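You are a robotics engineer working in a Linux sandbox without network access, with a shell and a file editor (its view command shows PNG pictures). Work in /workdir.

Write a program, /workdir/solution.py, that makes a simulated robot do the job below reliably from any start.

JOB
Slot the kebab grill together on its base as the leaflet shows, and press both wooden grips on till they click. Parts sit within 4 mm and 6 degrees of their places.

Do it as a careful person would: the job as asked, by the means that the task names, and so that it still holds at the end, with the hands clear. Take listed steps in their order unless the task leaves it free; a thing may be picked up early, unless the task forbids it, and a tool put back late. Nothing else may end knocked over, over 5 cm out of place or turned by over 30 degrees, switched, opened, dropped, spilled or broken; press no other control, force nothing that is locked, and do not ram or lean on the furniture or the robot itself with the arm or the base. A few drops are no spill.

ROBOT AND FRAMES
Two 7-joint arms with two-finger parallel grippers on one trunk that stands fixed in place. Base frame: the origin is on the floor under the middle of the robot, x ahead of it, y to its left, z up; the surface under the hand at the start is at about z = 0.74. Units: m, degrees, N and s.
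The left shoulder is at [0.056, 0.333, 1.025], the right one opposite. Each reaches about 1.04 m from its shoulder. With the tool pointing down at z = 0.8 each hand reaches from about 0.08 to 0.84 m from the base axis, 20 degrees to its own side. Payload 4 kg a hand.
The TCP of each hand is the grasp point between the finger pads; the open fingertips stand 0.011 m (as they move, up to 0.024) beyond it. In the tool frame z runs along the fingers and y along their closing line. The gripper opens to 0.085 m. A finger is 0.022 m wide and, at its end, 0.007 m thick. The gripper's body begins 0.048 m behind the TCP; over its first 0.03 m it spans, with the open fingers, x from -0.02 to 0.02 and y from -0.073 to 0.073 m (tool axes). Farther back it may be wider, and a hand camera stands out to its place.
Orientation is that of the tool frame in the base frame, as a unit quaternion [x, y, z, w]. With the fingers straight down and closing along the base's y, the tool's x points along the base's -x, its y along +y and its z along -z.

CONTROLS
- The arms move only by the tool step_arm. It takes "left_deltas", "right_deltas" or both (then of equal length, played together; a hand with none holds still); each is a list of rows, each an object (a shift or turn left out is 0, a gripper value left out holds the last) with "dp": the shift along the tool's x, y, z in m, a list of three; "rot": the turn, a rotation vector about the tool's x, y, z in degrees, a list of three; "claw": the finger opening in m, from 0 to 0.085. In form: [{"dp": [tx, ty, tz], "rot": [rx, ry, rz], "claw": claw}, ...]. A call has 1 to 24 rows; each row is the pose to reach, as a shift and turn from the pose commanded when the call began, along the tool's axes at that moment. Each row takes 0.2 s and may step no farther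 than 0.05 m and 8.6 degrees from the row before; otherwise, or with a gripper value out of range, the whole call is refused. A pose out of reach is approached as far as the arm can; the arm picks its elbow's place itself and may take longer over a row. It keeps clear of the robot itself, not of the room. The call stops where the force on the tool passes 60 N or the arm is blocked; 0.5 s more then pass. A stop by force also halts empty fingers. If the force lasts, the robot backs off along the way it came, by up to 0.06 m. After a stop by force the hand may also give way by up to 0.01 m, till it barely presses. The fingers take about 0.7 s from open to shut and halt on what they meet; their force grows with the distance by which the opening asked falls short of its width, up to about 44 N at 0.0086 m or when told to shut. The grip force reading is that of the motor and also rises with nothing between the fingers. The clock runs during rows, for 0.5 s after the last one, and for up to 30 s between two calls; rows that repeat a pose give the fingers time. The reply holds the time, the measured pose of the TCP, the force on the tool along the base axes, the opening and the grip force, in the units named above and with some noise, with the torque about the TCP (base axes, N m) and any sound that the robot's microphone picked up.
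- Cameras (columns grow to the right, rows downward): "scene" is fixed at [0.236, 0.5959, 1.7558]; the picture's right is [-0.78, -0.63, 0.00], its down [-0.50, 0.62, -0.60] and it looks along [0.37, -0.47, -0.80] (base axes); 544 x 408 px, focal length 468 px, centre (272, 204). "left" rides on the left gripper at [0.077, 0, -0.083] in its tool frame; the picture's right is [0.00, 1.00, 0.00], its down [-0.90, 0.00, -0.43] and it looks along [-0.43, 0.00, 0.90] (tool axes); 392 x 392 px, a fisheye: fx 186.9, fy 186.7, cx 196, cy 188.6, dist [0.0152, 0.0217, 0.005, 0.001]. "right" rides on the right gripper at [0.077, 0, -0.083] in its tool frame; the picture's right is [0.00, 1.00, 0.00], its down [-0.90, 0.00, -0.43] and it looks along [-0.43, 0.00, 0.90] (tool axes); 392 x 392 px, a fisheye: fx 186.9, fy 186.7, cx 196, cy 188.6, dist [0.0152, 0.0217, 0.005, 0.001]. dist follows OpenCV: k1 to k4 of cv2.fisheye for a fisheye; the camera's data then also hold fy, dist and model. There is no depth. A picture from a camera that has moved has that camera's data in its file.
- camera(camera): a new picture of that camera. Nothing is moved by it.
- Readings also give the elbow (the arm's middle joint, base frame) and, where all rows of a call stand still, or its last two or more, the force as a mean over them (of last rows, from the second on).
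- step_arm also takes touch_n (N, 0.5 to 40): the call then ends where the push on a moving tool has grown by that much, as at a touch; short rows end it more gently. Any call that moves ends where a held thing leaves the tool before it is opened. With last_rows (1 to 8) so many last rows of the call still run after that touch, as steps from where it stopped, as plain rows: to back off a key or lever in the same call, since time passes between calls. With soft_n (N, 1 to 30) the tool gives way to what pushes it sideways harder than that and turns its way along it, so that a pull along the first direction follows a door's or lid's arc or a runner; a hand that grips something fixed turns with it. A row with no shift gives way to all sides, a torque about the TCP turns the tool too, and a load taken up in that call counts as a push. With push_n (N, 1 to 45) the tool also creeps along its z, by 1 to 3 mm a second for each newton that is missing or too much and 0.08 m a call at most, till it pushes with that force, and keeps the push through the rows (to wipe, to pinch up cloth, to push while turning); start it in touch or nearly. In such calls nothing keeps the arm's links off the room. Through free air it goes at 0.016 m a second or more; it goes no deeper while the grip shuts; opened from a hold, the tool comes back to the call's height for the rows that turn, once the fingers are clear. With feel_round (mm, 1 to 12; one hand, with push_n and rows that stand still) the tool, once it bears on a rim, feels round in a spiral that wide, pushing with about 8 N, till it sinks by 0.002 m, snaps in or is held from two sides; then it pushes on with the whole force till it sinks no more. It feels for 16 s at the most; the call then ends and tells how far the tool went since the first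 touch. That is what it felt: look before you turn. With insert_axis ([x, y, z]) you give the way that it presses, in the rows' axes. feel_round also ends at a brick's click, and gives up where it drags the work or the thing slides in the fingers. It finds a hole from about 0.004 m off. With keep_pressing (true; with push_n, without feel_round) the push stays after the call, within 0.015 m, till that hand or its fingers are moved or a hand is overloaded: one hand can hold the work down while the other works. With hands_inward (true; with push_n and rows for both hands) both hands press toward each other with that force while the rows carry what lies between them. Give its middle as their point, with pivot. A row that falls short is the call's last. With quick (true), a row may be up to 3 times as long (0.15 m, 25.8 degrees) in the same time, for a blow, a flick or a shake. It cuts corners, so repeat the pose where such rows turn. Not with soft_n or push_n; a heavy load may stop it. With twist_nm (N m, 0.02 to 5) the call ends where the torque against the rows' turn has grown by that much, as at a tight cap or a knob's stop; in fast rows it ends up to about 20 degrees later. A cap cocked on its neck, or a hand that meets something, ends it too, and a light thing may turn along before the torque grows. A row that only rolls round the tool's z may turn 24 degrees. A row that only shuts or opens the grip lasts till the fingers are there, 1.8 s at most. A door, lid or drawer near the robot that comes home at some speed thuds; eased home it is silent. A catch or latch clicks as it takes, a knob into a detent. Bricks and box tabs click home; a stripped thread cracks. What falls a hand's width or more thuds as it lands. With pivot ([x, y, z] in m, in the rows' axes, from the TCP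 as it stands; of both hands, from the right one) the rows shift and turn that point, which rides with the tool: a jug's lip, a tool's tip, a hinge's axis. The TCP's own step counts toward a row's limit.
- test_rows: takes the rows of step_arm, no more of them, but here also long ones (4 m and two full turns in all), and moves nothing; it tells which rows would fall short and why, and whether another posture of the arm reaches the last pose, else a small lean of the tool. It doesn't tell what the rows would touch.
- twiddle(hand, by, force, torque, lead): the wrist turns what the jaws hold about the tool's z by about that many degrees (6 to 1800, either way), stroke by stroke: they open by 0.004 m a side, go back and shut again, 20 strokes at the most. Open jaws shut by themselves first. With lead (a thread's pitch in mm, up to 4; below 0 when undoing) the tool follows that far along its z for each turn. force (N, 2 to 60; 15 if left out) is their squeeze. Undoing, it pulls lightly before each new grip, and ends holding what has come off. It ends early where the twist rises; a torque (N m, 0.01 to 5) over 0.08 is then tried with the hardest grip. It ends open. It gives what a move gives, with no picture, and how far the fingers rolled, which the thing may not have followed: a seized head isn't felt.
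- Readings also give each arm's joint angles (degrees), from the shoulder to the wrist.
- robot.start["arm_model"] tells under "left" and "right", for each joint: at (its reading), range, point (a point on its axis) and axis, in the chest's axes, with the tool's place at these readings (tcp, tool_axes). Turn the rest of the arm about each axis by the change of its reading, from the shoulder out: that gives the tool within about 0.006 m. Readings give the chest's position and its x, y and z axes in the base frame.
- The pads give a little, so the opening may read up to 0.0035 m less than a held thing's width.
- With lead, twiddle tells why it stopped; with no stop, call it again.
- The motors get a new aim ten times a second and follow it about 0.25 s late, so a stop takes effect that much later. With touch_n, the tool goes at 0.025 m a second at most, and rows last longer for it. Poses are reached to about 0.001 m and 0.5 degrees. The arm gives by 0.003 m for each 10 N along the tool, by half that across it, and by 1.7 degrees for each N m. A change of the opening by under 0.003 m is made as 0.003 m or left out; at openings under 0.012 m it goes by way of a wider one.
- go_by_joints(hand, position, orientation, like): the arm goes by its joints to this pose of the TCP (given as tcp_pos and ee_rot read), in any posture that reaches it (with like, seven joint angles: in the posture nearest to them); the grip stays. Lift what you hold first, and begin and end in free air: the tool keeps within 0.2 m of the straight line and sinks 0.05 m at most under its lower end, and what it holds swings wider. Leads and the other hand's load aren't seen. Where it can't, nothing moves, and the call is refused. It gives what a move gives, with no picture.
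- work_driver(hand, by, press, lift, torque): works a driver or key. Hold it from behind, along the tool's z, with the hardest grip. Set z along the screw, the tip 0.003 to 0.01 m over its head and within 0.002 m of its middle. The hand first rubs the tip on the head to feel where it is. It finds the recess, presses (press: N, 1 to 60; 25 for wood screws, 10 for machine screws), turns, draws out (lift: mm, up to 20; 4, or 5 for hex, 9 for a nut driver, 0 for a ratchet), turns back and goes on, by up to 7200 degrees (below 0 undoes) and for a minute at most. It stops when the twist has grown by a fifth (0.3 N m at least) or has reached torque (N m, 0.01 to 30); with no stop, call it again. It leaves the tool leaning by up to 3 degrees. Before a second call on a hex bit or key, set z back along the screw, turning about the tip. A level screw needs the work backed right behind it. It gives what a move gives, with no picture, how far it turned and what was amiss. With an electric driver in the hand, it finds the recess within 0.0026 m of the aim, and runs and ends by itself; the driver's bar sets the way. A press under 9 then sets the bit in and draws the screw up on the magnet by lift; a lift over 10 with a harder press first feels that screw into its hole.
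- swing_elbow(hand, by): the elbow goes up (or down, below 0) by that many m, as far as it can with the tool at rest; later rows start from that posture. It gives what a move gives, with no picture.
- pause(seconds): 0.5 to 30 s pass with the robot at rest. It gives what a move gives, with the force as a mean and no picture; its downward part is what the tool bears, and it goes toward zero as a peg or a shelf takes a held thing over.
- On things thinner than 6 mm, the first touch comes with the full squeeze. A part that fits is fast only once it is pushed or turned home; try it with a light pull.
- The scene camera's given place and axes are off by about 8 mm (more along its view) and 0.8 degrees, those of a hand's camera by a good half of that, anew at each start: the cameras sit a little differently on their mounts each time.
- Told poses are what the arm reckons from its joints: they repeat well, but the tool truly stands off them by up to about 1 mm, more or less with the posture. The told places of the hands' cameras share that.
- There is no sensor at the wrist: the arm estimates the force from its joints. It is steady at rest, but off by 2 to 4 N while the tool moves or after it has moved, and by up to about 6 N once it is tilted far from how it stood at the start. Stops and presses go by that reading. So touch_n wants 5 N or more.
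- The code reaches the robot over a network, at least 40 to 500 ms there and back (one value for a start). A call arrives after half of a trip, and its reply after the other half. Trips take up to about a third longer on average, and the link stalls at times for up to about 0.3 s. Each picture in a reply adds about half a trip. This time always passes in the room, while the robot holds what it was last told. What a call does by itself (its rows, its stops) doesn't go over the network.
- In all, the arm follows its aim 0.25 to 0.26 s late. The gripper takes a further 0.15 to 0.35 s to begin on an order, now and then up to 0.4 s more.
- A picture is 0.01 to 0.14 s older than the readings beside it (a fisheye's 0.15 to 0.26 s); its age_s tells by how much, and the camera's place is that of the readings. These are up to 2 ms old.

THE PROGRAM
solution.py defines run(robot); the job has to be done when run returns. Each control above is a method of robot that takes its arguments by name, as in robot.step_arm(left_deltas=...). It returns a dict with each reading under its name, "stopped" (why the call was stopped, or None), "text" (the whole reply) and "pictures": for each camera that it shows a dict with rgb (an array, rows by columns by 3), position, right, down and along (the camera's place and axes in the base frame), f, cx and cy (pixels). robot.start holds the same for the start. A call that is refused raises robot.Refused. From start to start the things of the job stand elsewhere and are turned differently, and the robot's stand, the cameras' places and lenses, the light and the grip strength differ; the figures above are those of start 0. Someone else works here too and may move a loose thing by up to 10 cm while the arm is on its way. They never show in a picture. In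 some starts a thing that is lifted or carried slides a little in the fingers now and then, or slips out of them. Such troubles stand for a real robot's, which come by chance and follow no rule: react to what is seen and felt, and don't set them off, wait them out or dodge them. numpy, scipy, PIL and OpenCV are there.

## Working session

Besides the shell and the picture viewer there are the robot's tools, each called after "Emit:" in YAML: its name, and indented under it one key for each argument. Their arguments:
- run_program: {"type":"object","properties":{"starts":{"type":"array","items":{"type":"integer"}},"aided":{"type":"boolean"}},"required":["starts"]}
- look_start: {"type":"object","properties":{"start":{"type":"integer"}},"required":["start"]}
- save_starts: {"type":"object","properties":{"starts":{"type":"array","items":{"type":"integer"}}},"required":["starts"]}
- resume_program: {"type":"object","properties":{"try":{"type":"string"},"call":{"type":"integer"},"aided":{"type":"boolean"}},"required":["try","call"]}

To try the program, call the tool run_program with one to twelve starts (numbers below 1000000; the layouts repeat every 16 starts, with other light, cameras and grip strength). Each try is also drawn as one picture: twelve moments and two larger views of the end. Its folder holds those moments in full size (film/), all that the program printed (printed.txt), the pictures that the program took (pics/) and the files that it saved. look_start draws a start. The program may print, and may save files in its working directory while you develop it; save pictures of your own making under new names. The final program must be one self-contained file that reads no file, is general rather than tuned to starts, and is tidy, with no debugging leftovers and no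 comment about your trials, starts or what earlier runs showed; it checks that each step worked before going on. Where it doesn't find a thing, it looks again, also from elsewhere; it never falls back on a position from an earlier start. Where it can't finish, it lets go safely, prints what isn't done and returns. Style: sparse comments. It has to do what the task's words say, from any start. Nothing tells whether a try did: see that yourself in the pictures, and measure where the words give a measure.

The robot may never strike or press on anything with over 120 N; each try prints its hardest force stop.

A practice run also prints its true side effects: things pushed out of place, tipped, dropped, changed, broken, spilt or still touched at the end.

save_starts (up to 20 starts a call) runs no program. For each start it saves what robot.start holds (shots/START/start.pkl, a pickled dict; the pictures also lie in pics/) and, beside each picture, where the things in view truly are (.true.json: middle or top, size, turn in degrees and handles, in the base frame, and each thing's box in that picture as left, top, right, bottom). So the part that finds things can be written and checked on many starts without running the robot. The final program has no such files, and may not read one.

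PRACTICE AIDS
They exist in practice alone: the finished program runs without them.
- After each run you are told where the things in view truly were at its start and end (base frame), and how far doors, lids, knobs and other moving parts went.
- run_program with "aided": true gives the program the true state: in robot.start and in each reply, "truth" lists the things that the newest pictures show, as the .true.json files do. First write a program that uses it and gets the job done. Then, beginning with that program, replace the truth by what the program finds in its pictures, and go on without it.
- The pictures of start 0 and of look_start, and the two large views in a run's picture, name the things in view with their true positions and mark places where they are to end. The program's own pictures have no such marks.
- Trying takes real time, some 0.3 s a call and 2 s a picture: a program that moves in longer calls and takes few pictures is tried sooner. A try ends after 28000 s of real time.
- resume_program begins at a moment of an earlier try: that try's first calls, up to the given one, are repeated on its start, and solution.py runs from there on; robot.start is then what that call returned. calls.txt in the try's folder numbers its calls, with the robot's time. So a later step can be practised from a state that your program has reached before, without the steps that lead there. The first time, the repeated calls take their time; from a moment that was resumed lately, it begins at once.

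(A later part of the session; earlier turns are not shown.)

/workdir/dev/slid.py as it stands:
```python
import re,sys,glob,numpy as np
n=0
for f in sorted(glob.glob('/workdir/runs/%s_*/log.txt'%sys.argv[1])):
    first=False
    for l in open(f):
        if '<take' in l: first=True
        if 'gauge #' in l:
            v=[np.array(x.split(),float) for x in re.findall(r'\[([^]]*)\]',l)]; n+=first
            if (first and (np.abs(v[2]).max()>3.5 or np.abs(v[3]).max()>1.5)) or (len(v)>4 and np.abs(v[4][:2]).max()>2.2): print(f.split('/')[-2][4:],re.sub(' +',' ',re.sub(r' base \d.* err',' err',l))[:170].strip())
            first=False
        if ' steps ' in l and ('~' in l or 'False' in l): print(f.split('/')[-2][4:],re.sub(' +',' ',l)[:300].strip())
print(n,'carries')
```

```bash
cd /workdir; for s in 16 20 21 22 25 28 10 17 18 19 29 31; do echo "== $s"; grep -vE "wire\[|wire grid" runs/018_start$s/log.txt | grep -E "<take none|\*|SETBACK|fallen|find|steps False" | grep -v "heard: snap" | sed -E 's/ +/ /g; s/ base [0-9].* err/ err/' | cut -c1-250 | head -9; done; python3 dev/slid.py 018 | grep -v wire | cut -c1-250
```

```text
== 16
 164.8 <take none 0 gap 0.0455
 239.3 find base ('base[0.615 0.017 0.758] y-4', '0.83', 'err [-1. -2.1 -0.1] t0/0')
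 263.7 <take none 0 gap 0.0459
 464.7 find side plate ('side[0.555 0.34 0.792] y90', '0.68', 'err [1. 0.4 0. ] t0/0')
 670.9 <take none 1 gap 0.03
 687.7 find charcoal plate ('char[ 0.553 -0.398 0.761] y73', '0.97', 'err [-1.3 0.4 0.1] t0/0')
 687.7 <take none 1 gap 0.03
 727.0 * right [ 0.5521 -0.4003 0.8937] F [-1.6 -1.1 -2.2] gap 0.0 ['stopped in row 4 (right hand): the held thing left the tool; the commanded pose is now the measured one'] [-16. 33. -2. 91. -11. 55. 93.]
 838.3 find charcoal plate ('char[ 0.552 -0.397 0.761] y73', '0.99', 'err [-1.7 0.5 0.1] t0/0')
== 20
 693.4 * right [ 0.5274 -0.046 0.9447] F [-1.4 2.2 -0.8] gap 0.0036 ['stopped in row 2 (right hand): the held thing left the tool; the commanded pose is now the measured one'] [ 20. 39. -22. 73. 15. 71. -45.]
1148.1 <take none 0 gap 0.0357
1162.0 * SHORT right from [ 0.8374 -0.3386 0.8351] to [ 0.8393 -0.3391 0.824 ] [ 0.34 0.03 -0.94] at [ 0.8413 -0.3408 0.8044] [ 0.33 0.02 -0.94] off 0.7 2 [-3. 66. -4. 44. 2. 52. 5.] [-2. 63. 0. 45. -3. 52. 8.]
1163.2 * right [ 0.8423 -0.3404 0.8655] F [-1.7 0.7 -2.2] gap 0.038 ['stopped in row 3 (right hand): the held thing left the tool; the commanded pose is now the measured one'] [-3. 63. -4. 38. 2. 61. 5.]
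1285.4 <take none 1 gap 0.0504
1286.7 * right [ 0.8491 -0.3368 0.889 ] F [-2.4 1.6 -0.6] gap 0.0363 ['stopped in row 3 (right hand): the held thing left the tool; the commanded pose is now the measured one'] [-1. 63. -1. 34. 0. 64. 2.]
== 21
 595.2 * right [ 0.6113 -0.1684 0.9692] F [ 0.2 -1.6 1. ] gap 0.004 ['stopped in row 11 (right hand): the held thing left the tool; the commanded pose is now the measured one'] [14. 40. -5. 63. 3. 77. 14.]
 773.7 steps False 205.6:-3.4 203.1:-1.2 201.9:1.0 208.6:-3.8 208.7:-3.8~ 206.9:-2.8 203.3:-0.6 201.3:0.2 208.6:-3.9 208.7:-2.1~ 208.2:-0.1 204.9:1.8 210.5:-3.7 210.8:-3.1~ 208.0:-2.2 203.3:0.1 201.4:0.1 200.5:0.7 206.7:-3.4 206.4:-2.9~ 204.5:-2.0 20
1032.9 <take none 1 gap 0.0359
== 22
 479.4 find side plate ('side[0.556 0.441 0.792] y90', '0.70', 'err [2.1 0.6 0.1] t0/0')
 610.2 * left [ 0.5593 -0.17 0.9002] F [ 2.1 -0.6 1.2] gap 0.0 ['stopped in row 4 (left hand): the held thing left the tool; the commanded pose is now the measured one'] [ 45. 57. 9. 43. -14. 73. 42.]
 724.3 find charcoal plate ('char[ 0.562 -0.173 0.761] y101', '0.99', 'err [0.4 1. 0.1] t0/0')
 724.3 fallen charcoal plate ('char[ 0.562 -0.173 0.761] y101', '0.99', False, 'err [0.4 1. 0.1] t0/0')
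 763.3 * left [ 0.563 -0.1718 0.8928] F [0.6 0. 0.8] gap 0.0 ['stopped in row 4 (left hand): the held thing left the tool; the commanded pose is now the measured one'] [ 45. 58. 9. 42. -14. 73. 42.]
 889.6 find charcoal plate ('char[ 0.564 -0.172 0.761] y101', '0.99', 'err [1. 0.8 0.3] t0/0')
 889.6 fallen charcoal plate ('char[ 0.564 -0.172 0.761] y101', '0.99', False, 'err [1. 0.8 0.3] t0/0')
1126.8 <take none 0 gap 0.0458
1352.6 <take none 0 gap 0.0458
== 25
 735.4 <take none 1 gap 0.0464
 753.7 find wooden grip ('wood[ 0.398 -0.116 0.751] y90', '0.89', 'err [1.7 0.5 0.1] t90/90')
 753.7 <take none 1 gap 0.0464
 777.1 <take none 1 gap 0.0464
 848.3 * right [ 0.5042 -0.1767 0.7853] F [ 0.3 -0.7 1.6] gap 0.0672 ['stopped in row 5 (right hand): the held thing left the tool; the commanded pose is now the measured one'] [ 7. 53. -3. 80. -15. 68. -31.]
 954.5 find wooden grip ('wood[ 0.5 -0.176 0.751] y58', '0.97', 'err [-0.6 1. 0.2] t90/90')
 954.5 fallen wooden grip ('wood[ 0.5 -0.176 0.751] y58', '0.97', False, 'err [-0.6 1. 0.2] t90/90')
1141.6 <take none 1 gap 0.046
1169.9 * left [ 0.5004 -0.1748 0.7709] F [-0.6 0.2 2. ] gap 0.0265 ["stopped in row 8 (left hand): the force on the tool changed by as much as was asked; the commanded pose now lies on the row's line, as far along as the tool got"] [ 54. 65. 15. 48. 
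== 28
 189.5 <take none 1 gap 0.0241
 209.9 find base ('base[0.641 0.062 0.758] y16', '0.93', 'err [-0.3 3.2 0. ] t0/0')
 209.9 <take none 1 gap 0.0241
 985.6 <take none 1 gap 0.0455
1213.6 <take none 1 gap 0.0459
1262.2 * right [ 0.4745 -0.2501 0.7747] F [ 1.7 -0.1 -1.2] gap 0.0264 ["stopped in row 7 (right hand): the force on the tool changed by as much as was asked; the commanded pose now lies on the row's line, as far along as the tool go"] [ 16. 38. 7. 11
== 10
 631.5 steps False 206.8:-1.6 204.3:1.5 202.9:1.5 201.3:3.6 207.4:-1.7 208.7:1.3~ 207.9:4.4 206.2:5.2 211.7:-0.3 211.9:-0.8~ 208.8:-1.2 203.9:-1.1 201.5:1.4 200.2:1.8 198.2:2.3 205.3:-2.0 205.7:0.1~ 204.4:1.2 203.1:1.7 201.5:2.9 207.1:-1.4 207.6:-1.2
 666.0 steps False 207.4:-1.0 204.9:0.2 203.8:2.6 210.0:-2.2 210.5:-0.4~ 209.7:1.4 206.5:4.5 212.3:-1.6 212.8:-1.4~ 209.7:-1.5 205.0:-0.2 203.3:1.0 200.6:1.3 198.9:1.4 197.1:2.2 195.7:3.3 202.6:-1.4 202.6:0.6~ 201.5:1.9 199.7:3.2 206.2:-2.0 206.4:-0.
 697.2 steps False 206.6:-1.5 204.4:3.3 210.8:-1.7 211.3:-1.6~ 210.7:1.5 206.3:3.8 211.8:-1.6 211.2:-1.5~ 209.3:-1.2 204.3:2.9 211.2:-2.4 211.0:-1.2~ 209.1:0.2 204.6:0.9 202.9:3.4 209.1:-2.7 209.3:-0.9~ 207.2:-0.7 204.4:2.1 seat 166.5 F [-2.7 0.5 2.1
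== 17
 758.2 steps False 201.7:6.9 199.1:7.6 196.7:7.1 195.1:7.0 193.7:8.7 193.4:11.1 197.4:4.4 198.6:6.5~ 197.5:7.4 195.4:9.4 194.9:11.5 199.7:5.2 199.3:3.1~ 197.6:4.7 196.5:5.5 194.0:5.7 192.8:7.8 192.3:9.4 191.0:9.9 189.1:21.5 189.2:8.7 189.3:10.7~ 189.
 797.2 * SHORT right from [0.471 0.0345 0.9173] to [0.471 0.0345 0.97 ] [ 0.04 0.01 -1. ] at [0.4799 0.0318 0.958 ] [ 0.03 0.01 -1. ] off 2.1 4 [ 20. 42. -41. 72. 28. 75. 27.] [42. 34. 0. 73. 1. 71. 47.]
1413.1 <take none 0 gap 0.0359
== 18
 161.5 <take none 0 gap 0.0461
== 19
 510.1 find side plate ('side[0.556 0.242 0.792] y91', '0.69', 'err [ 1.6 -47.8 -0. ] t0/3')
== 29
 161.2 <take none 0 gap 0.0463
 502.3 find side plate ('side[0.554 0.42 0.792] y90', '0.67', 'err [-0.3 79.7 -0. ] t0/3')
== 31
 160.4 <take none 0 gap 0.0464
 505.6 find side plate ('side[0.503 0.341 0.792] y90', '0.65', 'err [-0.7 0.6 0. ] t0/1')
 999.0 <take none 0 gap 0.0461
start10 418.5 gauge #34 off [ 2.8 -0.6 -82.6] [-0.75 -0.87 -0.33] slid [-0.9 -0.2 -4.2] [0.8 0.5 0.1] side 0.92/269 err [0.1 0.5 1.4] t0/1
start10 631.5 steps False 206.8:-1.6 204.3:1.5 202.9:1.5 201.3:3.6 207.4:-1.7 208.7:1.3~ 207.9:4.4 206.2:5.2 211.7:-0.3 211.9:-0.8~ 208.8:-1.2 203.9:-1.1 201.5:1.4 200.2:1.8 198.2:2.3 205.3:-2.0 205.7:0.1~ 204.4:1.2 203.1:1.7 201.5:2.9 207.1:-1.4 207
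start10 666.0 steps False 207.4:-1.0 204.9:0.2 203.8:2.6 210.0:-2.2 210.5:-0.4~ 209.7:1.4 206.5:4.5 212.3:-1.6 212.8:-1.4~ 209.7:-1.5 205.0:-0.2 203.3:1.0 200.6:1.3 198.9:1.4 197.1:2.2 195.7:3.3 202.6:-1.4 202.6:0.6~ 201.5:1.9 199.7:3.2 206.2:-2.0 20
start10 697.2 steps False 206.6:-1.5 204.4:3.3 210.8:-1.7 211.3:-1.6~ 210.7:1.5 206.3:3.8 211.8:-1.6 211.2:-1.5~ 209.3:-1.2 204.3:2.9 211.2:-2.4 211.0:-1.2~ 209.1:0.2 204.6:0.9 202.9:3.4 209.1:-2.7 209.3:-0.9~ 207.2:-0.7 204.4:2.1 seat 166.5 F [-2.7 
start10 730.2 steps True 206.8:0.7 204.0:1.8 201.5:2.4 200.1:2.5 198.4:3.8 196.2:3.0 194.3:4.3 199.8:0.9 200.9:1.5~ 200.0:5.3 198.2:5.3 203.8:1.0 203.8:-1.2~ 202.5:0.2 200.8:1.7 199.3:2.2 196.9:1.4 195.4:0.8 193.0:2.7 185.4:3.2 178.0:4.1 171.8:3.9 17
start16 638.5 steps True 193.7:-4.6 191.3:-4.5 188.2:-4.4 186.7:-4.3 184.7:-4.0 183.3:-4.6 180.7:-5.2 172.6:-4.0 164.7:-4.1 157.3:-4.4 154.7:-4.5 152.7:-4.2 151.0:-3.7 148.7:-3.6 147.6:-3.0 145.5:-2.0 144.4:-0.4 151.0:-5.7 151.3:-5.2~ 149.0:-3.9 146.
start16 894.8 gauge #66 off [ -1. -3.3 -116.8] [-1.08 0.31 -0.53] slid [-0.7 -0.3 -4.2] [ 0.6 -0.1 -0. ] char 0.80/234 err [-1.5 -0.3 1.6] t1/1
start17 192.7 gauge #10 off [ 1.1 0.1 -39.8] [ 0. -0.94 -0.17] slid [-2.6 -0.1 1.1] [0.1 0.1 0. ] end 0.82/131 err [-3.1 0.8 0.2] t0/0
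start17 277.9 gauge #18 off [ -1.4 0. -44.2] [-0.2 -0.16 0.3 ] slid [-2. 0. 3.8] [ 0.1 0.3 -0. ] end 0.68/167 err [-3.8 0.8 3.8] t1/0
start17 426.8 steps True 196.2:-5.2 193.7:-2.1 191.4:-4.1 188.6:-3.0 187.0:-3.4 185.3:-3.7 183.3:-3.4 175.5:-2.0 167.6:-3.2 158.9:-3.8 157.5:-3.9 155.6:-4.5 153.4:-4.1 151.3:-3.5 149.3:-2.3 147.7:-2.4 146.6:1.3 153.5:-3.8 153.8:-4.0~ 151.3:-2.6 149.5
start17 758.2 steps False 201.7:6.9 199.1:7.6 196.7:7.1 195.1:7.0 193.7:8.7 193.4:11.1 197.4:4.4 198.6:6.5~ 197.5:7.4 195.4:9.4 194.9:11.5 199.7:5.2 199.3:3.1~ 197.6:4.7 196.5:5.5 194.0:5.7 192.8:7.8 192.3:9.4 191.0:9.9 189.1:21.5 189.2:8.7 189.3:10.
start17 792.2 steps True 200.5:3.9 198.1:5.3 195.9:5.7 193.1:5.7 191.6:6.1 189.5:6.3 187.8:6.8 179.7:5.9 178.8:17.4 179.0:4.3 180.0:6.8~ 179.6:9.1 177.6:19.2 178.0:7.2 177.5:4.5~ 177.5:7.9 176.7:19.7 seat 160.0 F [-16.3 -2.2 19.7]
start18 317.3 gauge #16 off [ -2.3 2.1 -40.8] [-0.25 0.3 0.24] slid [ 4.2 -0.3 1.1] [ 0.1 -0.2 0.2] end 0.67/125 err [-0.8 0.6 1.6] t0/0
start18 663.5 steps True 194.8:-4.1 192.2:-4.8 190.5:-4.2 187.9:-4.1 185.9:-4.4 184.0:-3.8 182.1:-3.6 174.2:-3.4 165.5:-3.5 158.3:-2.4 156.1:-2.6 153.8:-2.2 151.8:-2.9 150.1:-3.2 147.8:-2.7 147.3:-0.7 146.8:1.9 151.5:-5.6 152.6:-5.3~ 149.6:-4.1 147.7
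start19 483.0 steps True 194.0:-4.3 191.3:-5.9 189.6:-5.5 186.9:-4.6 185.7:-4.2 183.8:-4.4 181.5:-4.3 173.4:-5.4 165.7:-5.3 157.2:-4.6 155.9:-4.7 153.7:-4.8 151.9:-4.3 150.0:-4.5 148.9:-4.0 147.7:-1.2 147.7:1.8 151.3:-5.1 152.3:-4.6~ 150.5:-5.0 148.4
start19 796.3 steps True 207.1:-0.2 203.4:-0.2 202.3:0.9 200.6:0.9 198.1:2.2 196.8:2.6 194.5:2.4 187.2:3.4 193.0:-0.8 194.0:2.8~ 193.4:2.6 185.8:5.9 192.1:2.9 191.0:0.2~ 189.6:1.2 182.1:3.2 174.1:1.5 172.0:2.6 170.0:3.1 168.1:2.2 168.0:4.4 seat 165.8
start20 189.8 gauge #10 off [ 5.4 1.2 -44.3] [-0. 0.45 -0.27] slid [-0.3 1.4 6. ] [0.4 0.1 0.1] end 0.74/113 err [ 1.4 -1.5 5.2] t1/0
start20 223.3 steps True 171.8:-7.1 168.2:-4.5 166.8:-3.5 174.5:-4.8 174.7:-4.9~ 173.4:-5.3 168.5:-6.0 166.5:-5.3 164.4:-6.2 163.1:-5.2 160.1:-6.5 159.0:-4.7 156.3:-4.6 155.1:-3.6 152.3:-2.8 160.5:-5.9 160.5:-5.3~ 159.4:-3.7 156.8:-4.8 155.0:-5.0 152
start20 379.2 gauge #28 off [ -4.6 3.9 -89.1] [0.14 0.81 0.12] slid [0.4 1.7 2.6] [-0.1 -0.3 0.3] side 0.89/245 err [2.4 1.4 3.6] t1/1
start20 422.9 steps True 194.6:-5.6 192.0:-6.5 189.8:-5.3 187.9:-6.4 186.1:-6.0 184.0:-6.1 181.4:-6.6 174.0:-5.2 166.0:-5.8 157.8:-5.3 156.1:-3.9 153.7:-4.9 152.1:-4.0 150.1:-4.1 148.9:-2.1 148.1:-0.5 153.7:-6.7 154.0:-6.7~ 151.9:-5.7 150.2:-6.5 149.
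start20 482.0 gauge #36 off [ -0.1 -1.1 -90.6] [ 0.04 -0.12 -0.72] slid [-0.6 1.2 3.7] [-0.4 0.2 0.4] side 0.80/251 err [2.2 1.6 3.3] t0/0
start20 576.9 gauge #44 off [ -3. -0.1 -119.1] [-0.11 2.87 -0.21] slid [-1.8 0.1 -1.4] [ 0.1 -3.3 -0.1] char 0.34/233 err [-4.6 0.8 23.5] t5/3
start20 581.6 gauge #46 off [ -7.4 -6.8 -123.8] [-1.98 3.23 -0.56] slid [-2.4 1.2 2.9] [ 1.9 -6.7 0.4] char 0.47/258 err [-5.1 1.3 27.9] t4/4
start20 586.3 gauge #48 off [ -10.8 -4. -126.1] [-2.2 4.21 -0.26] slid [-1.1 2.1 9. ] [ 4. -10.9 0.7] char 0.43/274 err [-4.7 2.2 35.2] t7/5
start20 590.1 gauge #50 off [ -10.4 -2.5 -125.1] [-0.25 3.5 -0.28] slid [ 1.7 1.1 14.1] [ 4.4 -14.4 0.7] char 0.46/277 err [-2.2 3. 40.5] t12/4
start20 594.9 gauge #52 off [ -5.1 -1.6 -121.7] [-1.27 0.73 0.53] slid [ 4.2 0.7 16. ] [ 5.3 -14.9 0.7] char 0.49/276 err [-0.4 2.8 42.3] t15/1
start20 641.1 steps True 189.4:-3.4 186.4:-4.1 183.8:-5.4 182.9:-4.2 179.8:-6.2 178.7:-4.9 176.4:-5.1 168.2:-6.0 160.2:-5.8 157.4:-4.7 154.9:-3.1 153.2:-2.8 150.2:-6.1 149.0:-5.0 146.5:-5.0 138.6:-6.2 131.7:-3.5 123.2:-4.3 115.2:-3.0 107.1:-2.2 99.2:
start21 366.8 steps True 201.5:-4.3 199.0:-4.0 196.3:-3.9 194.7:-4.0 192.7:-4.2 191.1:-4.5 189.1:-4.0 180.4:-2.9 172.9:-3.3 164.4:-2.7 162.9:-3.1 160.9:-3.2 159.1:-2.7 156.7:-2.7 155.6:-1.6 154.3:1.1 160.7:-5.1 161.3:-5.3~ 158.5:-4.2 156.9:-3.8 154.8
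start21 773.7 steps False 205.6:-3.4 203.1:-1.2 201.9:1.0 208.6:-3.8 208.7:-3.8~ 206.9:-2.8 203.3:-0.6 201.3:0.2 208.6:-3.9 208.7:-2.1~ 208.2:-0.1 204.9:1.8 210.5:-3.7 210.8:-3.1~ 208.0:-2.2 203.3:0.1 201.4:0.1 200.5:0.7 206.7:-3.4 206.4:-2.9~ 204.5:
start21 801.4 steps True 205.6:1.1 202.8:1.8 201.3:2.7 199.2:3.7 197.6:3.9 195.6:2.9 194.5:4.5 186.6:5.3 192.5:-0.3 192.8:-1.1~ 191.9:0.8 184.3:2.0 176.5:3.5 173.4:2.7 171.3:2.7 168.7:2.7 167.4:2.6 seat 165.7 F [-13.1 -4.4 2.6]
start22 406.9 gauge #26 off [ -3. -3.3 -83.6] [-1.53 0.58 -0.33] slid [-0.4 0.4 -4.2] [ 0.6 -0.5 -0. ] side 0.94/228 err [1.9 1.4 2.7] t1/2
start25 225.3 gauge #13 off [ 0. -0.2 -32.9] [ 0.03 -0.57 0.14] slid [-0.6 0. -6.7] [ 0.2 -0. -0.1] end 0.87/115 err [-1.6 0.7 -0.2] t0/0
start25 228.9 gauge #15 off [ -1. -0.8 -39.9] [-0.19 -0.49 0.16] slid [-2.1 0.1 -7.8] [ 0.2 -0.2 -0.1] end 0.83/127 err [-2.4 1.1 -0.3] t0/1
start25 428.0 steps True 195.9:-5.1 193.1:-4.2 191.0:-4.1 188.8:-4.0 186.7:-3.6 184.2:-3.2 182.8:-3.3 173.9:-3.9 166.5:-3.1 158.3:-3.5 156.7:-3.4 154.9:-3.4 152.4:-3.1 150.4:-3.3 148.8:-3.1 147.8:-0.8 155.2:-5.7 154.6:-5.2~ 152.6:-3.7 150.8:-3.0 148.
start25 492.8 gauge #39 off [ 0.5 1.6 -69.1] [ 0.25 -0.24 0.02] slid [ -1.5 -0.3 -18. ] [ 0. 0.4 -0.1] side 0.96/246 err [0.7 0.4 0.5] t0/0
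start29 1066.9 steps True 175.7:3.1 175.5:4.9 175.5:6.8 175.3:8.8 175.2:10.9 175.1:12.8~ 174.1:13.6~ 174.1:8.8
start31 396.5 steps True 174.6:-4.3 171.8:-3.4 169.2:-1.4 168.0:-0.6 176.0:-4.4 175.4:-3.6~ 173.9:-3.5 171.3:-2.8 169.9:-1.6 167.8:-3.6 165.8:-1.6 163.7:-4.0 162.1:-3.3 160.0:-3.7 158.3:-2.5 155.6:-2.2 150.9:-2.5 148.8:-1.7 147.0:-1.3 146.2:2.3 seat 
start31 969.1 steps True 175.1:6.5 175.1:9.2 175.0:11.9 174.7:14.6 173.9:16.4~ 173.9:9.7
start31 1121.3 gauge #85 off [ 1.2 0.9 -30.7] [0.28 0.03 0.53] slid [-2.1 0.6 3.6] [-0. 0. -0.3] wood 0.56/48 err [0.8 0.8 4.5] t0/0
start31 1142.6 steps True 176.7:6.6 176.5:8.4 176.4:10.5 175.7:11.2~ 175.6:8.0
82 carries
```

```bash
cd /workdir; awk '/>install .* char/{f=1} f' runs/018_start20/log.txt | sed -E 's/ +/ /g' | cut -c1-420 | head -24
```

```text
 523.9 >install right char[ 0.437 -0.429 0.761] y93 w3 lean0 c0.0 P[0. 0. 0.055] y0
 540.7 track [42] char[ 0.438 -0.43 0.761] y93 char 0.96/110 err [-0.4 2.2 0.5] t0/0
 544.3 track [43] char[ 0.438 -0.43 0.762] y93 char 0.97/147 err [0.4 1.8 0.9] t0/0
 544.3 track [42, 43] char[ 0.438 -0.43 0.762] y93 char 0.98/257 err [0.2 1.9 1.3] t0/0
 556.7 <take right char[ 0.438 -0.43 0.762] y93 w3 lean0 c0.0 gap 0.0027 force 24.6 span 0.398 [-16. 36. -2. 116. 2. 28. 106.]
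 566.0 <vantage P[0.488 0.194 0.97 ] y-0 cpu 0
 576.9 track [44, 45] base[0.527 0.036 0.761] y176 base 0.62/30 end 0.20/197 end 0.19/68 side 0.55/252 side 0.25/210 err [2.2 4.5 2.7] t0/0 play [ 0.4 -0.7 0. 0.9 0.1 -0.1] [-0.2 1.7 0.2 -1.8 0. -0.5]
 576.9 gauge #44 off [ -3. -0.1 -119.1] [-0.11 2.87 -0.21] slid [-1.8 0.1 -1.4] [ 0.1 -3.3 -0.1] char 0.34/233 base 0.60/31 end 0.37/74 end 0.24/30 side 0.84/151 side 0.73/11 err [-4.6 0.8 23.5] t5/3
 581.6 track [46, 47] base[0.526 0.036 0.761] y177 base 0.53/45 end 0.24/192 end 0.21/67 side 0.68/252 side 0.40/218 err [0.6 4.7 3.2] t0/1 play [ 1.9 -1.3 0.1 1.3 0.2 0.8] [-1.6 2.2 0.3 -1.9 0.1 -1. ]
 581.6 gauge #46 off [ -7.4 -6.8 -123.8] [-1.98 3.23 -0.56] slid [-2.4 1.2 2.9] [ 1.9 -6.7 0.4] char 0.47/258 base 0.89/33 end 0.55/79 end 0.31/32 side 0.86/148 side 0.67/14 err [-5.1 1.3 27.9] t4/4
 586.3 track [48, 49] base[0.524 0.033 0.761] y178 base 0.68/37 end 0.25/205 end 0.36/73 side 0.70/254 side 0.17/217 err [-1.2 2.1 3.1] t0/1 play [-0.8 -0.1 -0.1 0.4 0.3 0.2] [ 0.5 1.5 0.2 -0.6 -0.1 0.1]
 586.3 gauge #48 off [ -10.8 -4. -126.1] [-2.2 4.21 -0.26] slid [-1.1 2.1 9. ] [ 4. -10.9 0.7] char 0.43/274 base 0.82/34 end 0.49/78 end 0.33/36 side 0.75/146 side 0.29/52 err [-4.7 2.2 35.2] t7/5
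 590.1 track [50, 51] base[0.525 0.033 0.761] y177 base 0.89/41 end 0.26/201 end 0.36/73 side 0.55/267 side 0.25/225 err [-0.1 1.6 2.6] t0/1 play [-0.9 0.8 -0.2 0.1 0.1 -0.2] [ 0. -0.7 -0.1 0.3 -0. 0. ]
 590.1 gauge #50 off [ -10.4 -2.5 -125.1] [-0.25 3.5 -0.28] slid [ 1.7 1.1 14.1] [ 4.4 -14.4 0.7] char 0.46/277 base 0.89/40 end 0.52/83 end 0.33/32 side 0.66/143 side 0.54/20 err [-2.2 3. 40.5] t12/4
 594.9 track [52, 53] base[0.525 0.032 0.76 ] y177 base 0.85/76 end 0.22/211 end 0.41/81 side 0.56/274 side 0.27/234 err [-0.1 1.4 2.2] t0/1 play [-0.9 0.6 -0. -0.5 -0. -0.1] [-0.9 -0.4 -0.1 0.6 0. -0.1]
 594.9 gauge #52 off [ -5.1 -1.6 -121.7] [-1.27 0.73 0.53] slid [ 4.2 0.7 16. ] [ 5.3 -14.9 0.7] char 0.49/276 base 0.82/75 end 0.41/88 end 0.28/36 side 0.75/148 side 0.58/20 err [-0.4 2.8 42.3] t15/1
 641.1 steps True 189.4:-3.4 186.4:-4.1 183.8:-5.4 182.9:-4.2 179.8:-6.2 178.7:-4.9 176.4:-5.1 168.2:-6.0 160.2:-5.8 157.4:-4.7 154.9:-3.1 153.2:-2.8 150.2:-6.1 149.0:-5.0 146.5:-5.0 138.6:-6.2 131.7:-3.5 123.2:-4.3 115.2:-3.0 107.1:-2.2 99.2:-3.1 95.8:3.8 98.5:-5.1 98.6:-5.1~ 98.5:-1.9 95.9:7.8 96.4:-4.7 97.6:-2.7~ 96.6:0.1 95.9:11.4 95.9:0.7 95.9:0.1~ 95.9:3.4 95.9:15.6 seat 76.1 F [-6.8 -4.2 15.6]
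 641.1 track [54, 55] base[0.528 0.033 0.76 ] y177 base 0.87/63 end 0.51/146 end 0.62/54 side 0.74/199 side 0.68/127 err [2.9 2.3 1.7] t0/1 play [-0.9 1.3 0. -0.1 0.1 0.1] [ 4.5 -0.7 -0.1 0.3 -0. 0.1]
 650.2 track [56, 57] base[0.525 0.032 0.759] y177 base 0.91/61 end 0.50/152 end 0.62/74 side 0.77/276 side 0.63/179 char 0.57/203 err [-0.1 1.4 1.4] t0/0 play [-0.7 -0.5 -0.1 0.8 -0.1 -0.3] [-2.4 1.5 -0.2 -0.2 0.5 0.8]
 655.7 >install right wire[ 0.659 -0.25 0.759] y169 w13 lean0 c0.0 P[0. 0. 0.128] y90
 665.4 track [58] wire[ 0.659 -0.252 0.759] y169 wire 0.90/37 err [-0.2 1.2 0.2] t0/0
 672.3 track [59] wire[ 0.658 -0.252 0.759] y169 wire 0.93/56 err [-1. 1.4 0.4] t0/0
 672.3 track [58, 59] wire[ 0.658 -0.252 0.76 ] y169 wire 0.96/90 err [-0.7 1.3 0.5] t0/0
 685.0 <take right wire[ 0.658 -0.252 0.76 ] y169 w13 lean0 c0.0 gap 0.0137 force 25.3 span 0.534 [ 11. 47. 2. 88. -2. 44. -109.]
```

```bash
cd /workdir; for s in 10 21 19 17; do echo == $s; awk '/SETBACK/{f++} f>=1' runs/018_start$s/log.txt | grep -E "wire|tour" | grep -v "base\[" | sed -E 's/ +/ /g' | cut -c1-200 | head -14; done; awk '/>install .* wire/{f=1} f' runs/018_start29/log.txt | grep -A3 "steps True" | sed -E 's/ +/ /g' | cut -c1-330 | head -4
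```

```text
== 10
 734.9 SETBACK Trouble('the wire grid does not sit right') [('grill base', [0.529, 0.021, 0.758], 89.0, 0), (' end plate', [0.532, 0.135, 0.827], -91.0, 0), (' end plate', [0.529, -0.094, 0.827], -91.
 839.2 tour 64
 839.2 find wire grid None
 839.2 fallen wire grid ('wire[0.365 0.023 0.9 ] y-0', '0.83', True, 'err [-151.3 1. 19.6] t10/6')
 839.2 wire[0.365 0.023 0.9 ] y-0 0.87 err [-151.3 1. 19.6] t10/6
 839.2 >install right wire[0.365 0.023 0.9 ] y-0 w13 lean6 c0.0 P[0. 0. 0.128] y90
 853.4 track [72] wire[0.365 0.023 0.9 ] y-1 wire 0.33/41 err [-151. 0.8 20.3] t10/6
 853.4 find wire grid None
 853.4 TROUBLE in take the wire grid is not where it was
 853.4 TROUBLE in install the wire grid is not where it was
 853.4 SETBACK Trouble('the wire grid is not where it was') [('grill base', [0.529, 0.021, 0.758], 89.0, 0), (' end plate', [0.532, 0.135, 0.827], -91.0, 0), (' end plate', [0.529, -0.094, 0.827], -91
 957.5 tour 73
 957.5 track [73, 74, 75] wire[0.365 0.023 0.901] y-0 wire 0.66/58 err [-151. 1. 20.8] t10/6
 957.5 wire[0.365 0.023 0.901] y-0 0.66 err [-151. 1. 20.8] t10/6
== 21
 595.2 SETBACK Trouble('the part slipped out of the fingers') [('grill base', [0.58, 0.068, 0.758], 85.0, 0), (' end plate', [0.59, 0.183, 0.827], -95.0, 0), (' end plate', [0.571, -0.046, 0.827], -95
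 693.0 tour 50
 693.0 find wire grid ('wire[ 0.643 -0.258 0.759] y107', '0.94', 'err [0.9 0. 0.3] t0/0')
 693.0 fallen wire grid ('wire[ 0.643 -0.258 0.759] y107', '0.94', False, 'err [0.9 0. 0.3] t0/0')
 693.0 wire[ 0.643 -0.258 0.759] y107 0.94 err [0.9 0. 0.3] t0/0
 693.0 >install right wire[ 0.643 -0.258 0.759] y107 w13 lean0 c0.0 P[0. 0. 0.128] y90
 703.0 track [58] wire[ 0.642 -0.258 0.759] y107 wire 0.86/31 err [ 0.3 -0.5 0.2] t0/0
 709.2 track [59] wire[ 0.642 -0.259 0.759] y107 wire 0.94/64 err [ 0. -0.9 0.2] t0/0
 709.2 track [58, 59] wire[ 0.642 -0.259 0.759] y107 wire 0.95/94 err [ 0.2 -0.7 0.2] t0/0
 721.2 <take right wire[ 0.642 -0.259 0.759] y107 w13 lean0 c0.0 gap 0.0137 force 29.9 span 0.581 [14. 52. -1. 76. 0. 51. 3.]
 740.2 gauge #60 off [ 14.5 3. -58.8] [ -0.24 -10.15 0.39] slid [-3.3 -1.5 14.8] [ 0.2 10.3 0.1] wire 0.42/8 base 0.93/106 end 0.77/66 end 0.58/174 side 0.76/168 side 0.61/171 char 0.69/135 err [ 6.2 
 744.6 gauge #62 off [ -1.5 -1.9 -42.2] [0.42 1.82 0.19] slid [-3.8 0.4 10.8] [-0.3 8.7 0.1] wire 0.29/24 base 0.92/97 end 0.77/62 end 0.59/165 side 0.75/162 side 0.55/162 char 0.51/155 err [12.4 -1.6
 776.7 gauge #64 off [ 8.5 -0.6 -53.5] [ 0.02 -5.96 -0.13] slid [-5.3 1.5 18.8] [-0.4 14.5 0.2] wire 0.54/9 base 0.93/105 end 0.81/64 end 0.51/176 side 0.77/158 side 0.53/173 char 0.68/172 err [12. -1
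 781.0 gauge #66 off [ -0.3 0.2 -44.1] [-0.25 1.02 -0.31] slid [-5.5 1.4 18. ] [-0.3 13.8 0.2] wire 0.27/18 base 0.65/105 end 0.76/67 end 0.54/166 side 0.74/155 side 0.76/176 char 0.44/177 err [13.9 -
== 19
 801.6 SETBACK Trouble('the wire grid does not sit right') [('grill base', [0.657, -0.023, 0.758], -91.0, 0), (' end plate', [0.66, 0.092, 0.827], -91.0, 0), (' end plate', [0.656, -0.138, 0.827], 89.
 920.3 tour 67
 920.3 find wire grid None
 920.3 fallen wire grid ('wire[ 0.672 -0.032 0.82 ] y3', '0.67', True, 'err [ 28.6 -9.4 -59.9] t10/35')
 920.3 wire[ 0.672 -0.032 0.82 ] y3 0.67 err [ 28.6 -9.4 -59.9] t10/35
 920.3 SETBACK Trouble('the wire grid is out of reach') [('grill base', [0.657, -0.023, 0.758], -91.0, 0), (' end plate', [0.66, 0.092, 0.827], -91.0, 0), (' end plate', [0.656, -0.138, 0.827], 89.0, 
1024.3 tour 75
1024.3 track [75, 76, 77] wire[ 0.67 -0.028 0.82 ] y0 wire 0.55/109 err [ 26.9 -5. -59.8] t10/35
1024.3 find wire grid None
1024.3 fallen wire grid None
1024.3 SETBACK Trouble('the wire grid is not to be seen') [('grill base', [0.657, -0.023, 0.758], -91.0, 0), (' end plate', [0.66, 0.092, 0.827], -91.0, 0), (' end plate', [0.656, -0.138, 0.827], 89.0
1125.4 tour 83
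1125.4 find wire grid None
1125.4 fallen wire grid ('wire[ 0.5 -0.021 0.938] y-2', '0.72', True, 'err [-143. 2.1 58. ] t10/31')
== 17
 797.2 SETBACK Trouble('the right arm was held up: None') [('grill base', [0.556, 0.038, 0.758], -90.0, 0), (' end plate', [0.558, 0.153, 0.827], -90.0, 0), (' end plate', [0.557, -0.077, 0.827], -90.
 917.0 tour 56
 917.0 find wire grid None
 917.0 fallen wire grid ('wire[0.397 0.03 0.907] y-178', '0.65', True, 'err [-147.8 -3.3 14. ] t18/9')
 917.0 wire[0.397 0.03 0.907] y-178 0.65 err [-147.8 -3.3 14. ] t18/9
 917.0 >install left wire[0.397 0.03 0.907] y-178 w13 lean9 c0.0 P[0. 0. 0.128] y90
 931.8 track [64] wire[0.399 0.031 0.911] y-177 wire 0.28/42 err [-146. -1.9 18.4] t18/10
 931.8 find wire grid None
 931.8 TROUBLE in take the wire grid is not where it was
 931.8 TROUBLE in install the wire grid is not where it was
 931.8 SETBACK Trouble('the wire grid is not where it was') [('grill base', [0.556, 0.038, 0.758], -90.0, 0), (' end plate', [0.558, 0.153, 0.827], -90.0, 0), (' end plate', [0.557, -0.077, 0.827], -9
1039.4 tour 65
1039.4 track [65, 66, 67] wire[0.398 0.028 0.909] y-176 wire 0.72/106 err [-146.9 -4.8 16.1] t18/9
1039.4 wire[0.398 0.028 0.909] y-176 0.72 err [-146.9 -4.8 16.1] t18/9
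 747.3 steps True 205.6:0.1 202.7:1.3 200.6:1.2 199.6:1.1 196.8:2.0 194.6:1.9 193.3:2.3 185.4:2.0 176.8:3.3 170.9:1.7 168.9:1.9 168.4:4.9 seat 164.1 F [ -3.7 -19.5 4.9]
 747.3 track [67, 68] base[0.621 0.042 0.759] y177 base 0.92/115 end 0.49/49 end 0.72/61 side 0.69/107 side 0.34/166 char 0.43/222 err [ 0.5 -0.5 0.6] t0/0 play [-0.6 2.4 0. -1.2 -0. 0. ] [-0.2 0.3 0.3 -0.4 -0.3 -0.3]
 753.2 track [69, 70] base[0.62 0.042 0.759] y177 base 0.83/128 end 0.49/41 end 0.78/95 side 0.70/113 side 0.36/196 char 0.26/153 wire 0.44/60 err [-0.1 -0.1 0.6] t0/0 play [-0.7 -3.9 -0. 0. 0.3 -0.1] [-2.5 -2.1 0.2 0.1 -0.2 -0.3]
 759.9 >relay right wood[ 0.625 -0.125 0.751] y-0 w26 P[ 0.618 -0.236 0.751] y-30 lean0 c0.0
```

```bash
cd /workdir && ls && cat mk.sh && wc -l src/*.py && cat src/a_geom.py src/b_shapes.py
```

```text
clean.py
dev
mk.sh
pics
runs
shots
solution.py
src
src_017
start0
v
#!/bin/bash
cd /workdir
for f in src/[a-y]*.py; do python3 -c "import sys;print(open('$f').read().strip()+'\n\n')"; done | python3 -c "import sys;print(sys.stdin.read().rstrip())" > clean.py
if [ "$1" = final ]; then cp clean.py solution.py; else cat clean.py dev/z_log.py > solution.py; fi
python3 -c "import ast;ast.parse(open('solution.py').read())"; wc -l clean.py
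   85 src/a_geom.py
  125 src/b_shapes.py
  187 src/c_sight.py
  129 src/d_search.py
  182 src/e_arm.py
  193 src/f_bench.py
  306 src/g_hand.py
  218 src/h_job.py
 1425 total
"""Builds the slot-together kebab grill: end plates, side plates, charcoal plate, grid, grips."""
import collections
import contextlib
import functools
import itertools
import math

import cv2
import numpy as np
from numpy.linalg import norm
from scipy.spatial.transform import Rotation

TABLE = 0.74
X, Y, Z = np.eye(3)
MM = 0.001


def rv(v):
    return cv2.Rodrigues(np.radians(np.asarray(v, float)))[0]


def rz(deg):
    return rv(deg * Z)


def rotvec(R):
    return Rotation.from_matrix(R).as_rotvec(degrees=True)


def wrap(a, period=360.0):
    return (a + period / 2) % period - period / 2


def heading(v):
    return math.degrees(math.atan2(v[1], v[0]))


def angle(a, b):
    return math.degrees(math.atan2(norm(np.cross(a, b)), a @ b))


def at(p, z):
    return np.array([p[0], p[1], z])


def lattice(*axes):
    return np.stack(np.meshgrid(*axes, indexing='ij'), -1).reshape(-1, len(axes)).astype(float)


class Pose:
    def __init__(self, t=(0, 0, 0), R=np.eye(3)):
        self.t, self.R = np.array(t, float), np.array(R, float)

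    def __mul__(self, other):
        return Pose(self(other.t), self.R @ other.R)

    def __call__(self, points):
        return np.asarray(points) @ self.R.T + self.t

    def inv(self):
        return Pose(-self.R.T @ self.t, self.R.T)

    def shifted(self, d):
        return Pose(self.t + d, self.R)

    def near(self, other, shift, turn, level=False):
        d = (other.t - self.t)[:2 if level else 3]
        return norm(d) < shift and norm(rotvec(self.R.T @ other.R)) < turn

    @property
    def yaw(self):
        return heading(self.R[:, 0])

    @property
    def tilt(self):
        return angle(self.R[:, 2], Z)


def flat(x, y, z, yaw=0.0):
    return Pose([x, y, z], rz(yaw))


HALF_TURN = flat(0, 0, 0, 180)


# Shapes, in mm. Each part stands on z = 0 as it is fitted, and the fingers close along its y.

def mirrored(half):
    return list(half) + [(-u, v) for u, v in half[::-1]]


def rectangle(u0, u1, v0, v1):
    return [(u0, v0), (u1, v0), (u1, v1), (u0, v1)]


def circle(u, v, r, n=12):
    return [(u + r * math.cos(a), v + r * math.sin(a)) for a in np.arange(n) * 2 * math.pi / n]


class Prism:
    def __init__(self, outline, axis, lo, hi):
        self.outline, self.axis = np.array(outline, float) * MM, axis
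        self.lo, self.hi = lo * MM, hi * MM
        a, b = (np.insert(self.outline, axis, end, 1) for end in (self.lo, self.hi))
        u, v = self.outline.T
        d = np.roll(self.outline, -1, 0) - self.outline
        out = d[:, ::-1] * [1, -1] * np.sign(u @ np.roll(v, -1) - v @ np.roll(u, -1))
        side = np.insert(out / norm(out, axis=1, keepdims=True), axis, 0, 1)
        cap = np.tile(np.eye(3)[axis], (len(a), 1))
        # Each edge: its two ends and the normals of the two faces that meet in it.
        self.edges = np.concatenate([np.stack(e, 1) for e in (
            (a, np.roll(a, -1, 0), -cap, side), (b, np.roll(b, -1, 0), cap, side),
            (a, b, np.roll(side, 1, 0), side))])
        self.corners = np.concatenate([a, b])

    def blocks(self, eye, points):
        """Which of the sight lines from eye to points pass through the prism."""
        k, d = self.axis, points - eye
        with np.errstate(divide='ignore', invalid='ignore'):
            ta, tb = (self.lo - eye[k]) / d[:, k], (self.hi - eye[k]) / d[:, k]
            t0 = np.maximum(np.minimum(ta, tb), 0)
            t1 = np.minimum(np.maximum(ta, tb), 1 - 0.7 * MM / norm(d, axis=1))
            d = np.delete(d, k, 1)[:, None]
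            a = self.outline - np.delete(eye, k)
            e = np.roll(a, -1, 0) - a
            det = d[..., 0] * e[:, 1] - d[..., 1] * e[:, 0]
            t = (a[:, 0] * e[:, 1] - a[:, 1] * e[:, 0]) / det
            s = (a[:, 0] * d[..., 1] - a[:, 1] * d[..., 0]) / det
            beyond = (s >= 0) & (s < 1) & (t > t0[:, None])
            return (t0 < t1) & ((beyond.sum(1) % 2 == 1) | (beyond & (t < t1[:, None])).any(1))


def block(x0, x1, y0, y1, z0, z1):
    return Prism(rectangle(x0, x1, y0, y1), 2, z0, z1)


class Shape:
    """The prisms give the outline, the solids hide what lies behind, and the boxes keep the hands off.
    colour is relative to the table's and shows at the spots; tolerance is its spread in log hues."""

    def __init__(self, name, prisms, colour=(), tolerance=(), spots=(), solids=None, boxes=None):
        self.name, self.colour, self.tolerance = name, np.array(colour), np.array(tolerance)
        self.spots = np.array(spots) * MM
        self.edges = np.concatenate([p.edges for p in prisms])
        self.solids = prisms if solids is None else solids
        self.boxes = [(p.corners.min(0), p.corners.max(0)) for p in boxes or self.solids or prisms]
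        self.rim = np.concatenate([p.corners for p in boxes or prisms])
        self.lo, self.hi = self.rim.min(0), self.rim.max(0)
        self.middle = (self.lo + self.hi) / 2
        self.hull = lattice(*(np.linspace(a, b, int((b - a) / 0.02) + 2) for a, b in zip(self.lo, self.hi)))

    def distance(self, points):
        return min(norm(np.maximum(lo - points, points - hi).clip(0), axis=1).min() for lo, hi in self.boxes)


BASE = Shape('base', [block(-149.7, 149.7, -89.4, 89.4, 6.5, 30)], (0.28, 0.3, 0.35), (0.6, 0.12, 0.12),
             lattice((-135, -60, 60, 135), (-30, 30), [20]), solids=[block(-149, 149, -89, 89, 6.5, 12)]
             + [block(-149.7, 149.7, y, y + 2.1, 6.5, 30) for y in (-89.4, 87.3)]
             + [block(x, x + 2.4, -89.4, 89.4, 6.5, 30) for x in (-149.7, 147.3)])
END = Shape('end plate', [Prism(mirrored([
    (36, 22), (42, 0), (86, 0), (86, 107), (79, 114), (71, 114), (67, 110), (67, 80), (63, 80), (63, 110),
    (59, 114), (45, 114), (36, 134), (25, 134), (25, 150)]), 1, -1.5, 1.5)], (0.24, 0.24, 0.27), (0.8, 0.14, 0.13),
    [*lattice((-76, 76), [0], (12, 55, 100)), *lattice((-45, 45), [0], (35, 102)), *lattice((-15, 15), [0], (65, 140))],
    boxes=[block(-x, x, -1.5, 1.5, 0, z) for x, z in ((86, 114), (40, 134), (25, 150))])
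SIDE = Shape('side plate', [Prism(mirrored([
    (109, 0), (112.8, 4), (112.8, 40), (117.2, 40), (117.2, 4), (121, 0), (133, 0), (140, 7), (140, 73),
    (133, 80)]), 1, -1.5, 1.5)], (0.58, 0.26, 0.23), (0.9, 0.36, 0.22),
    lattice((-129, -95, -35, 35, 95, 129), [0], (14, 45, 70)))
COAL = Shape('charcoal plate', [block(-111, 111, -60, 60, 0, 3)], (0.64, 0.64, 0.68), (0.5, 0.08, 0.07),
             lattice((-100, -45, 45, 100), (-50, 50), [3]),
             boxes=[block(-111, 111, -60, 60, 0, 3), block(-30, 30, -2, 2, 0, 42)])
GRID = Shape('wire grid', [Prism(circle(x, 32.5, 6.5), 1, -18, 18) for x in (-76.6, 76.6)], (0.46, 0.37, 0.35),
             (0.55, 0.15, 0.15), lattice((-77, 77), (-9, 9), [32.5]),
             boxes=[block(-80, 80, -108, 108, 0, 7)] + [block(x, x + 13, -25, 25, 0, 39) for x in (-83, 70)])
GRIP = Shape('wooden grip', [Prism(mirrored([(11, 0), (11, 22), (9.8, 24.8), (7, 26)]), 0, -37.5, 37.5)],
             (0.45, 0.33, 0.3), (0.6, 0.18, 0.17), lattice((-28, -10, 10, 28), [0], [13]))
RACK = Shape('rack', [block(-58, 58, -112, 112, 0, 40)], solids=[])

# Places in the frame of the base, in the leaflet's order.
PLACES = {END: [flat(x * MM, 0, 12 * MM, 90) for x in (-115, 115)],
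          SIDE: [flat(0, y * MM, 52 * MM) for y in (-65, 65)],
          COAL: [flat(0, 0, 55 * MM)],
          GRID: [flat(0, 0, 128.3 * MM, 90)],
          GRIP: [flat(x * MM, 0, 147 * MM, 90) for x in (-115, 115)]}


def fingertip(gap):
    """How far the fingertips stand beyond the TCP at this opening."""
    return math.sqrt(0.057 ** 2 - (gap / 2 - 0.0051) ** 2) - 0.032


def hand_hulls(gap):
    """The gripper as convex pieces in the tool frame."""
    h, tip = gap / 2 / MM, fingertip(gap) / MM
    pieces = [lattice((-20, 20), (-35, 35), (-48, -70)), lattice((-38, 38), (-42, 42), (-72, -160)),
              lattice((-46, 46), (-46, 46), (-160, -350))]
    for s in ([1, 1, 1], [1, -1, 1]):
        pieces.append(s * np.concatenate([lattice((-11, 11), (h, h + 8), [tip]),
                                          lattice((-13, 13), (h, h + 15), [tip - 45])]))
        pieces.append(s * np.concatenate([lattice((-20, 20), (h, h + 22), [tip - 42]),
                                          lattice((-20, 20), (5, 58 + 0.35 * h), (-60, -100))]))
    return [p * MM for p in pieces] + [lattice((40, 105), (-22, 22), (-75, -125)) * MM]


@functools.lru_cache(None)
def hand_points(gap):
    mix = np.linspace(0, 1, 7)[:, None, None, None]
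    return [np.unique((p[:, None] * mix + p * (1 - mix)).reshape(-1, 3).round(4), axis=0) for p in hand_hulls(gap)]
```

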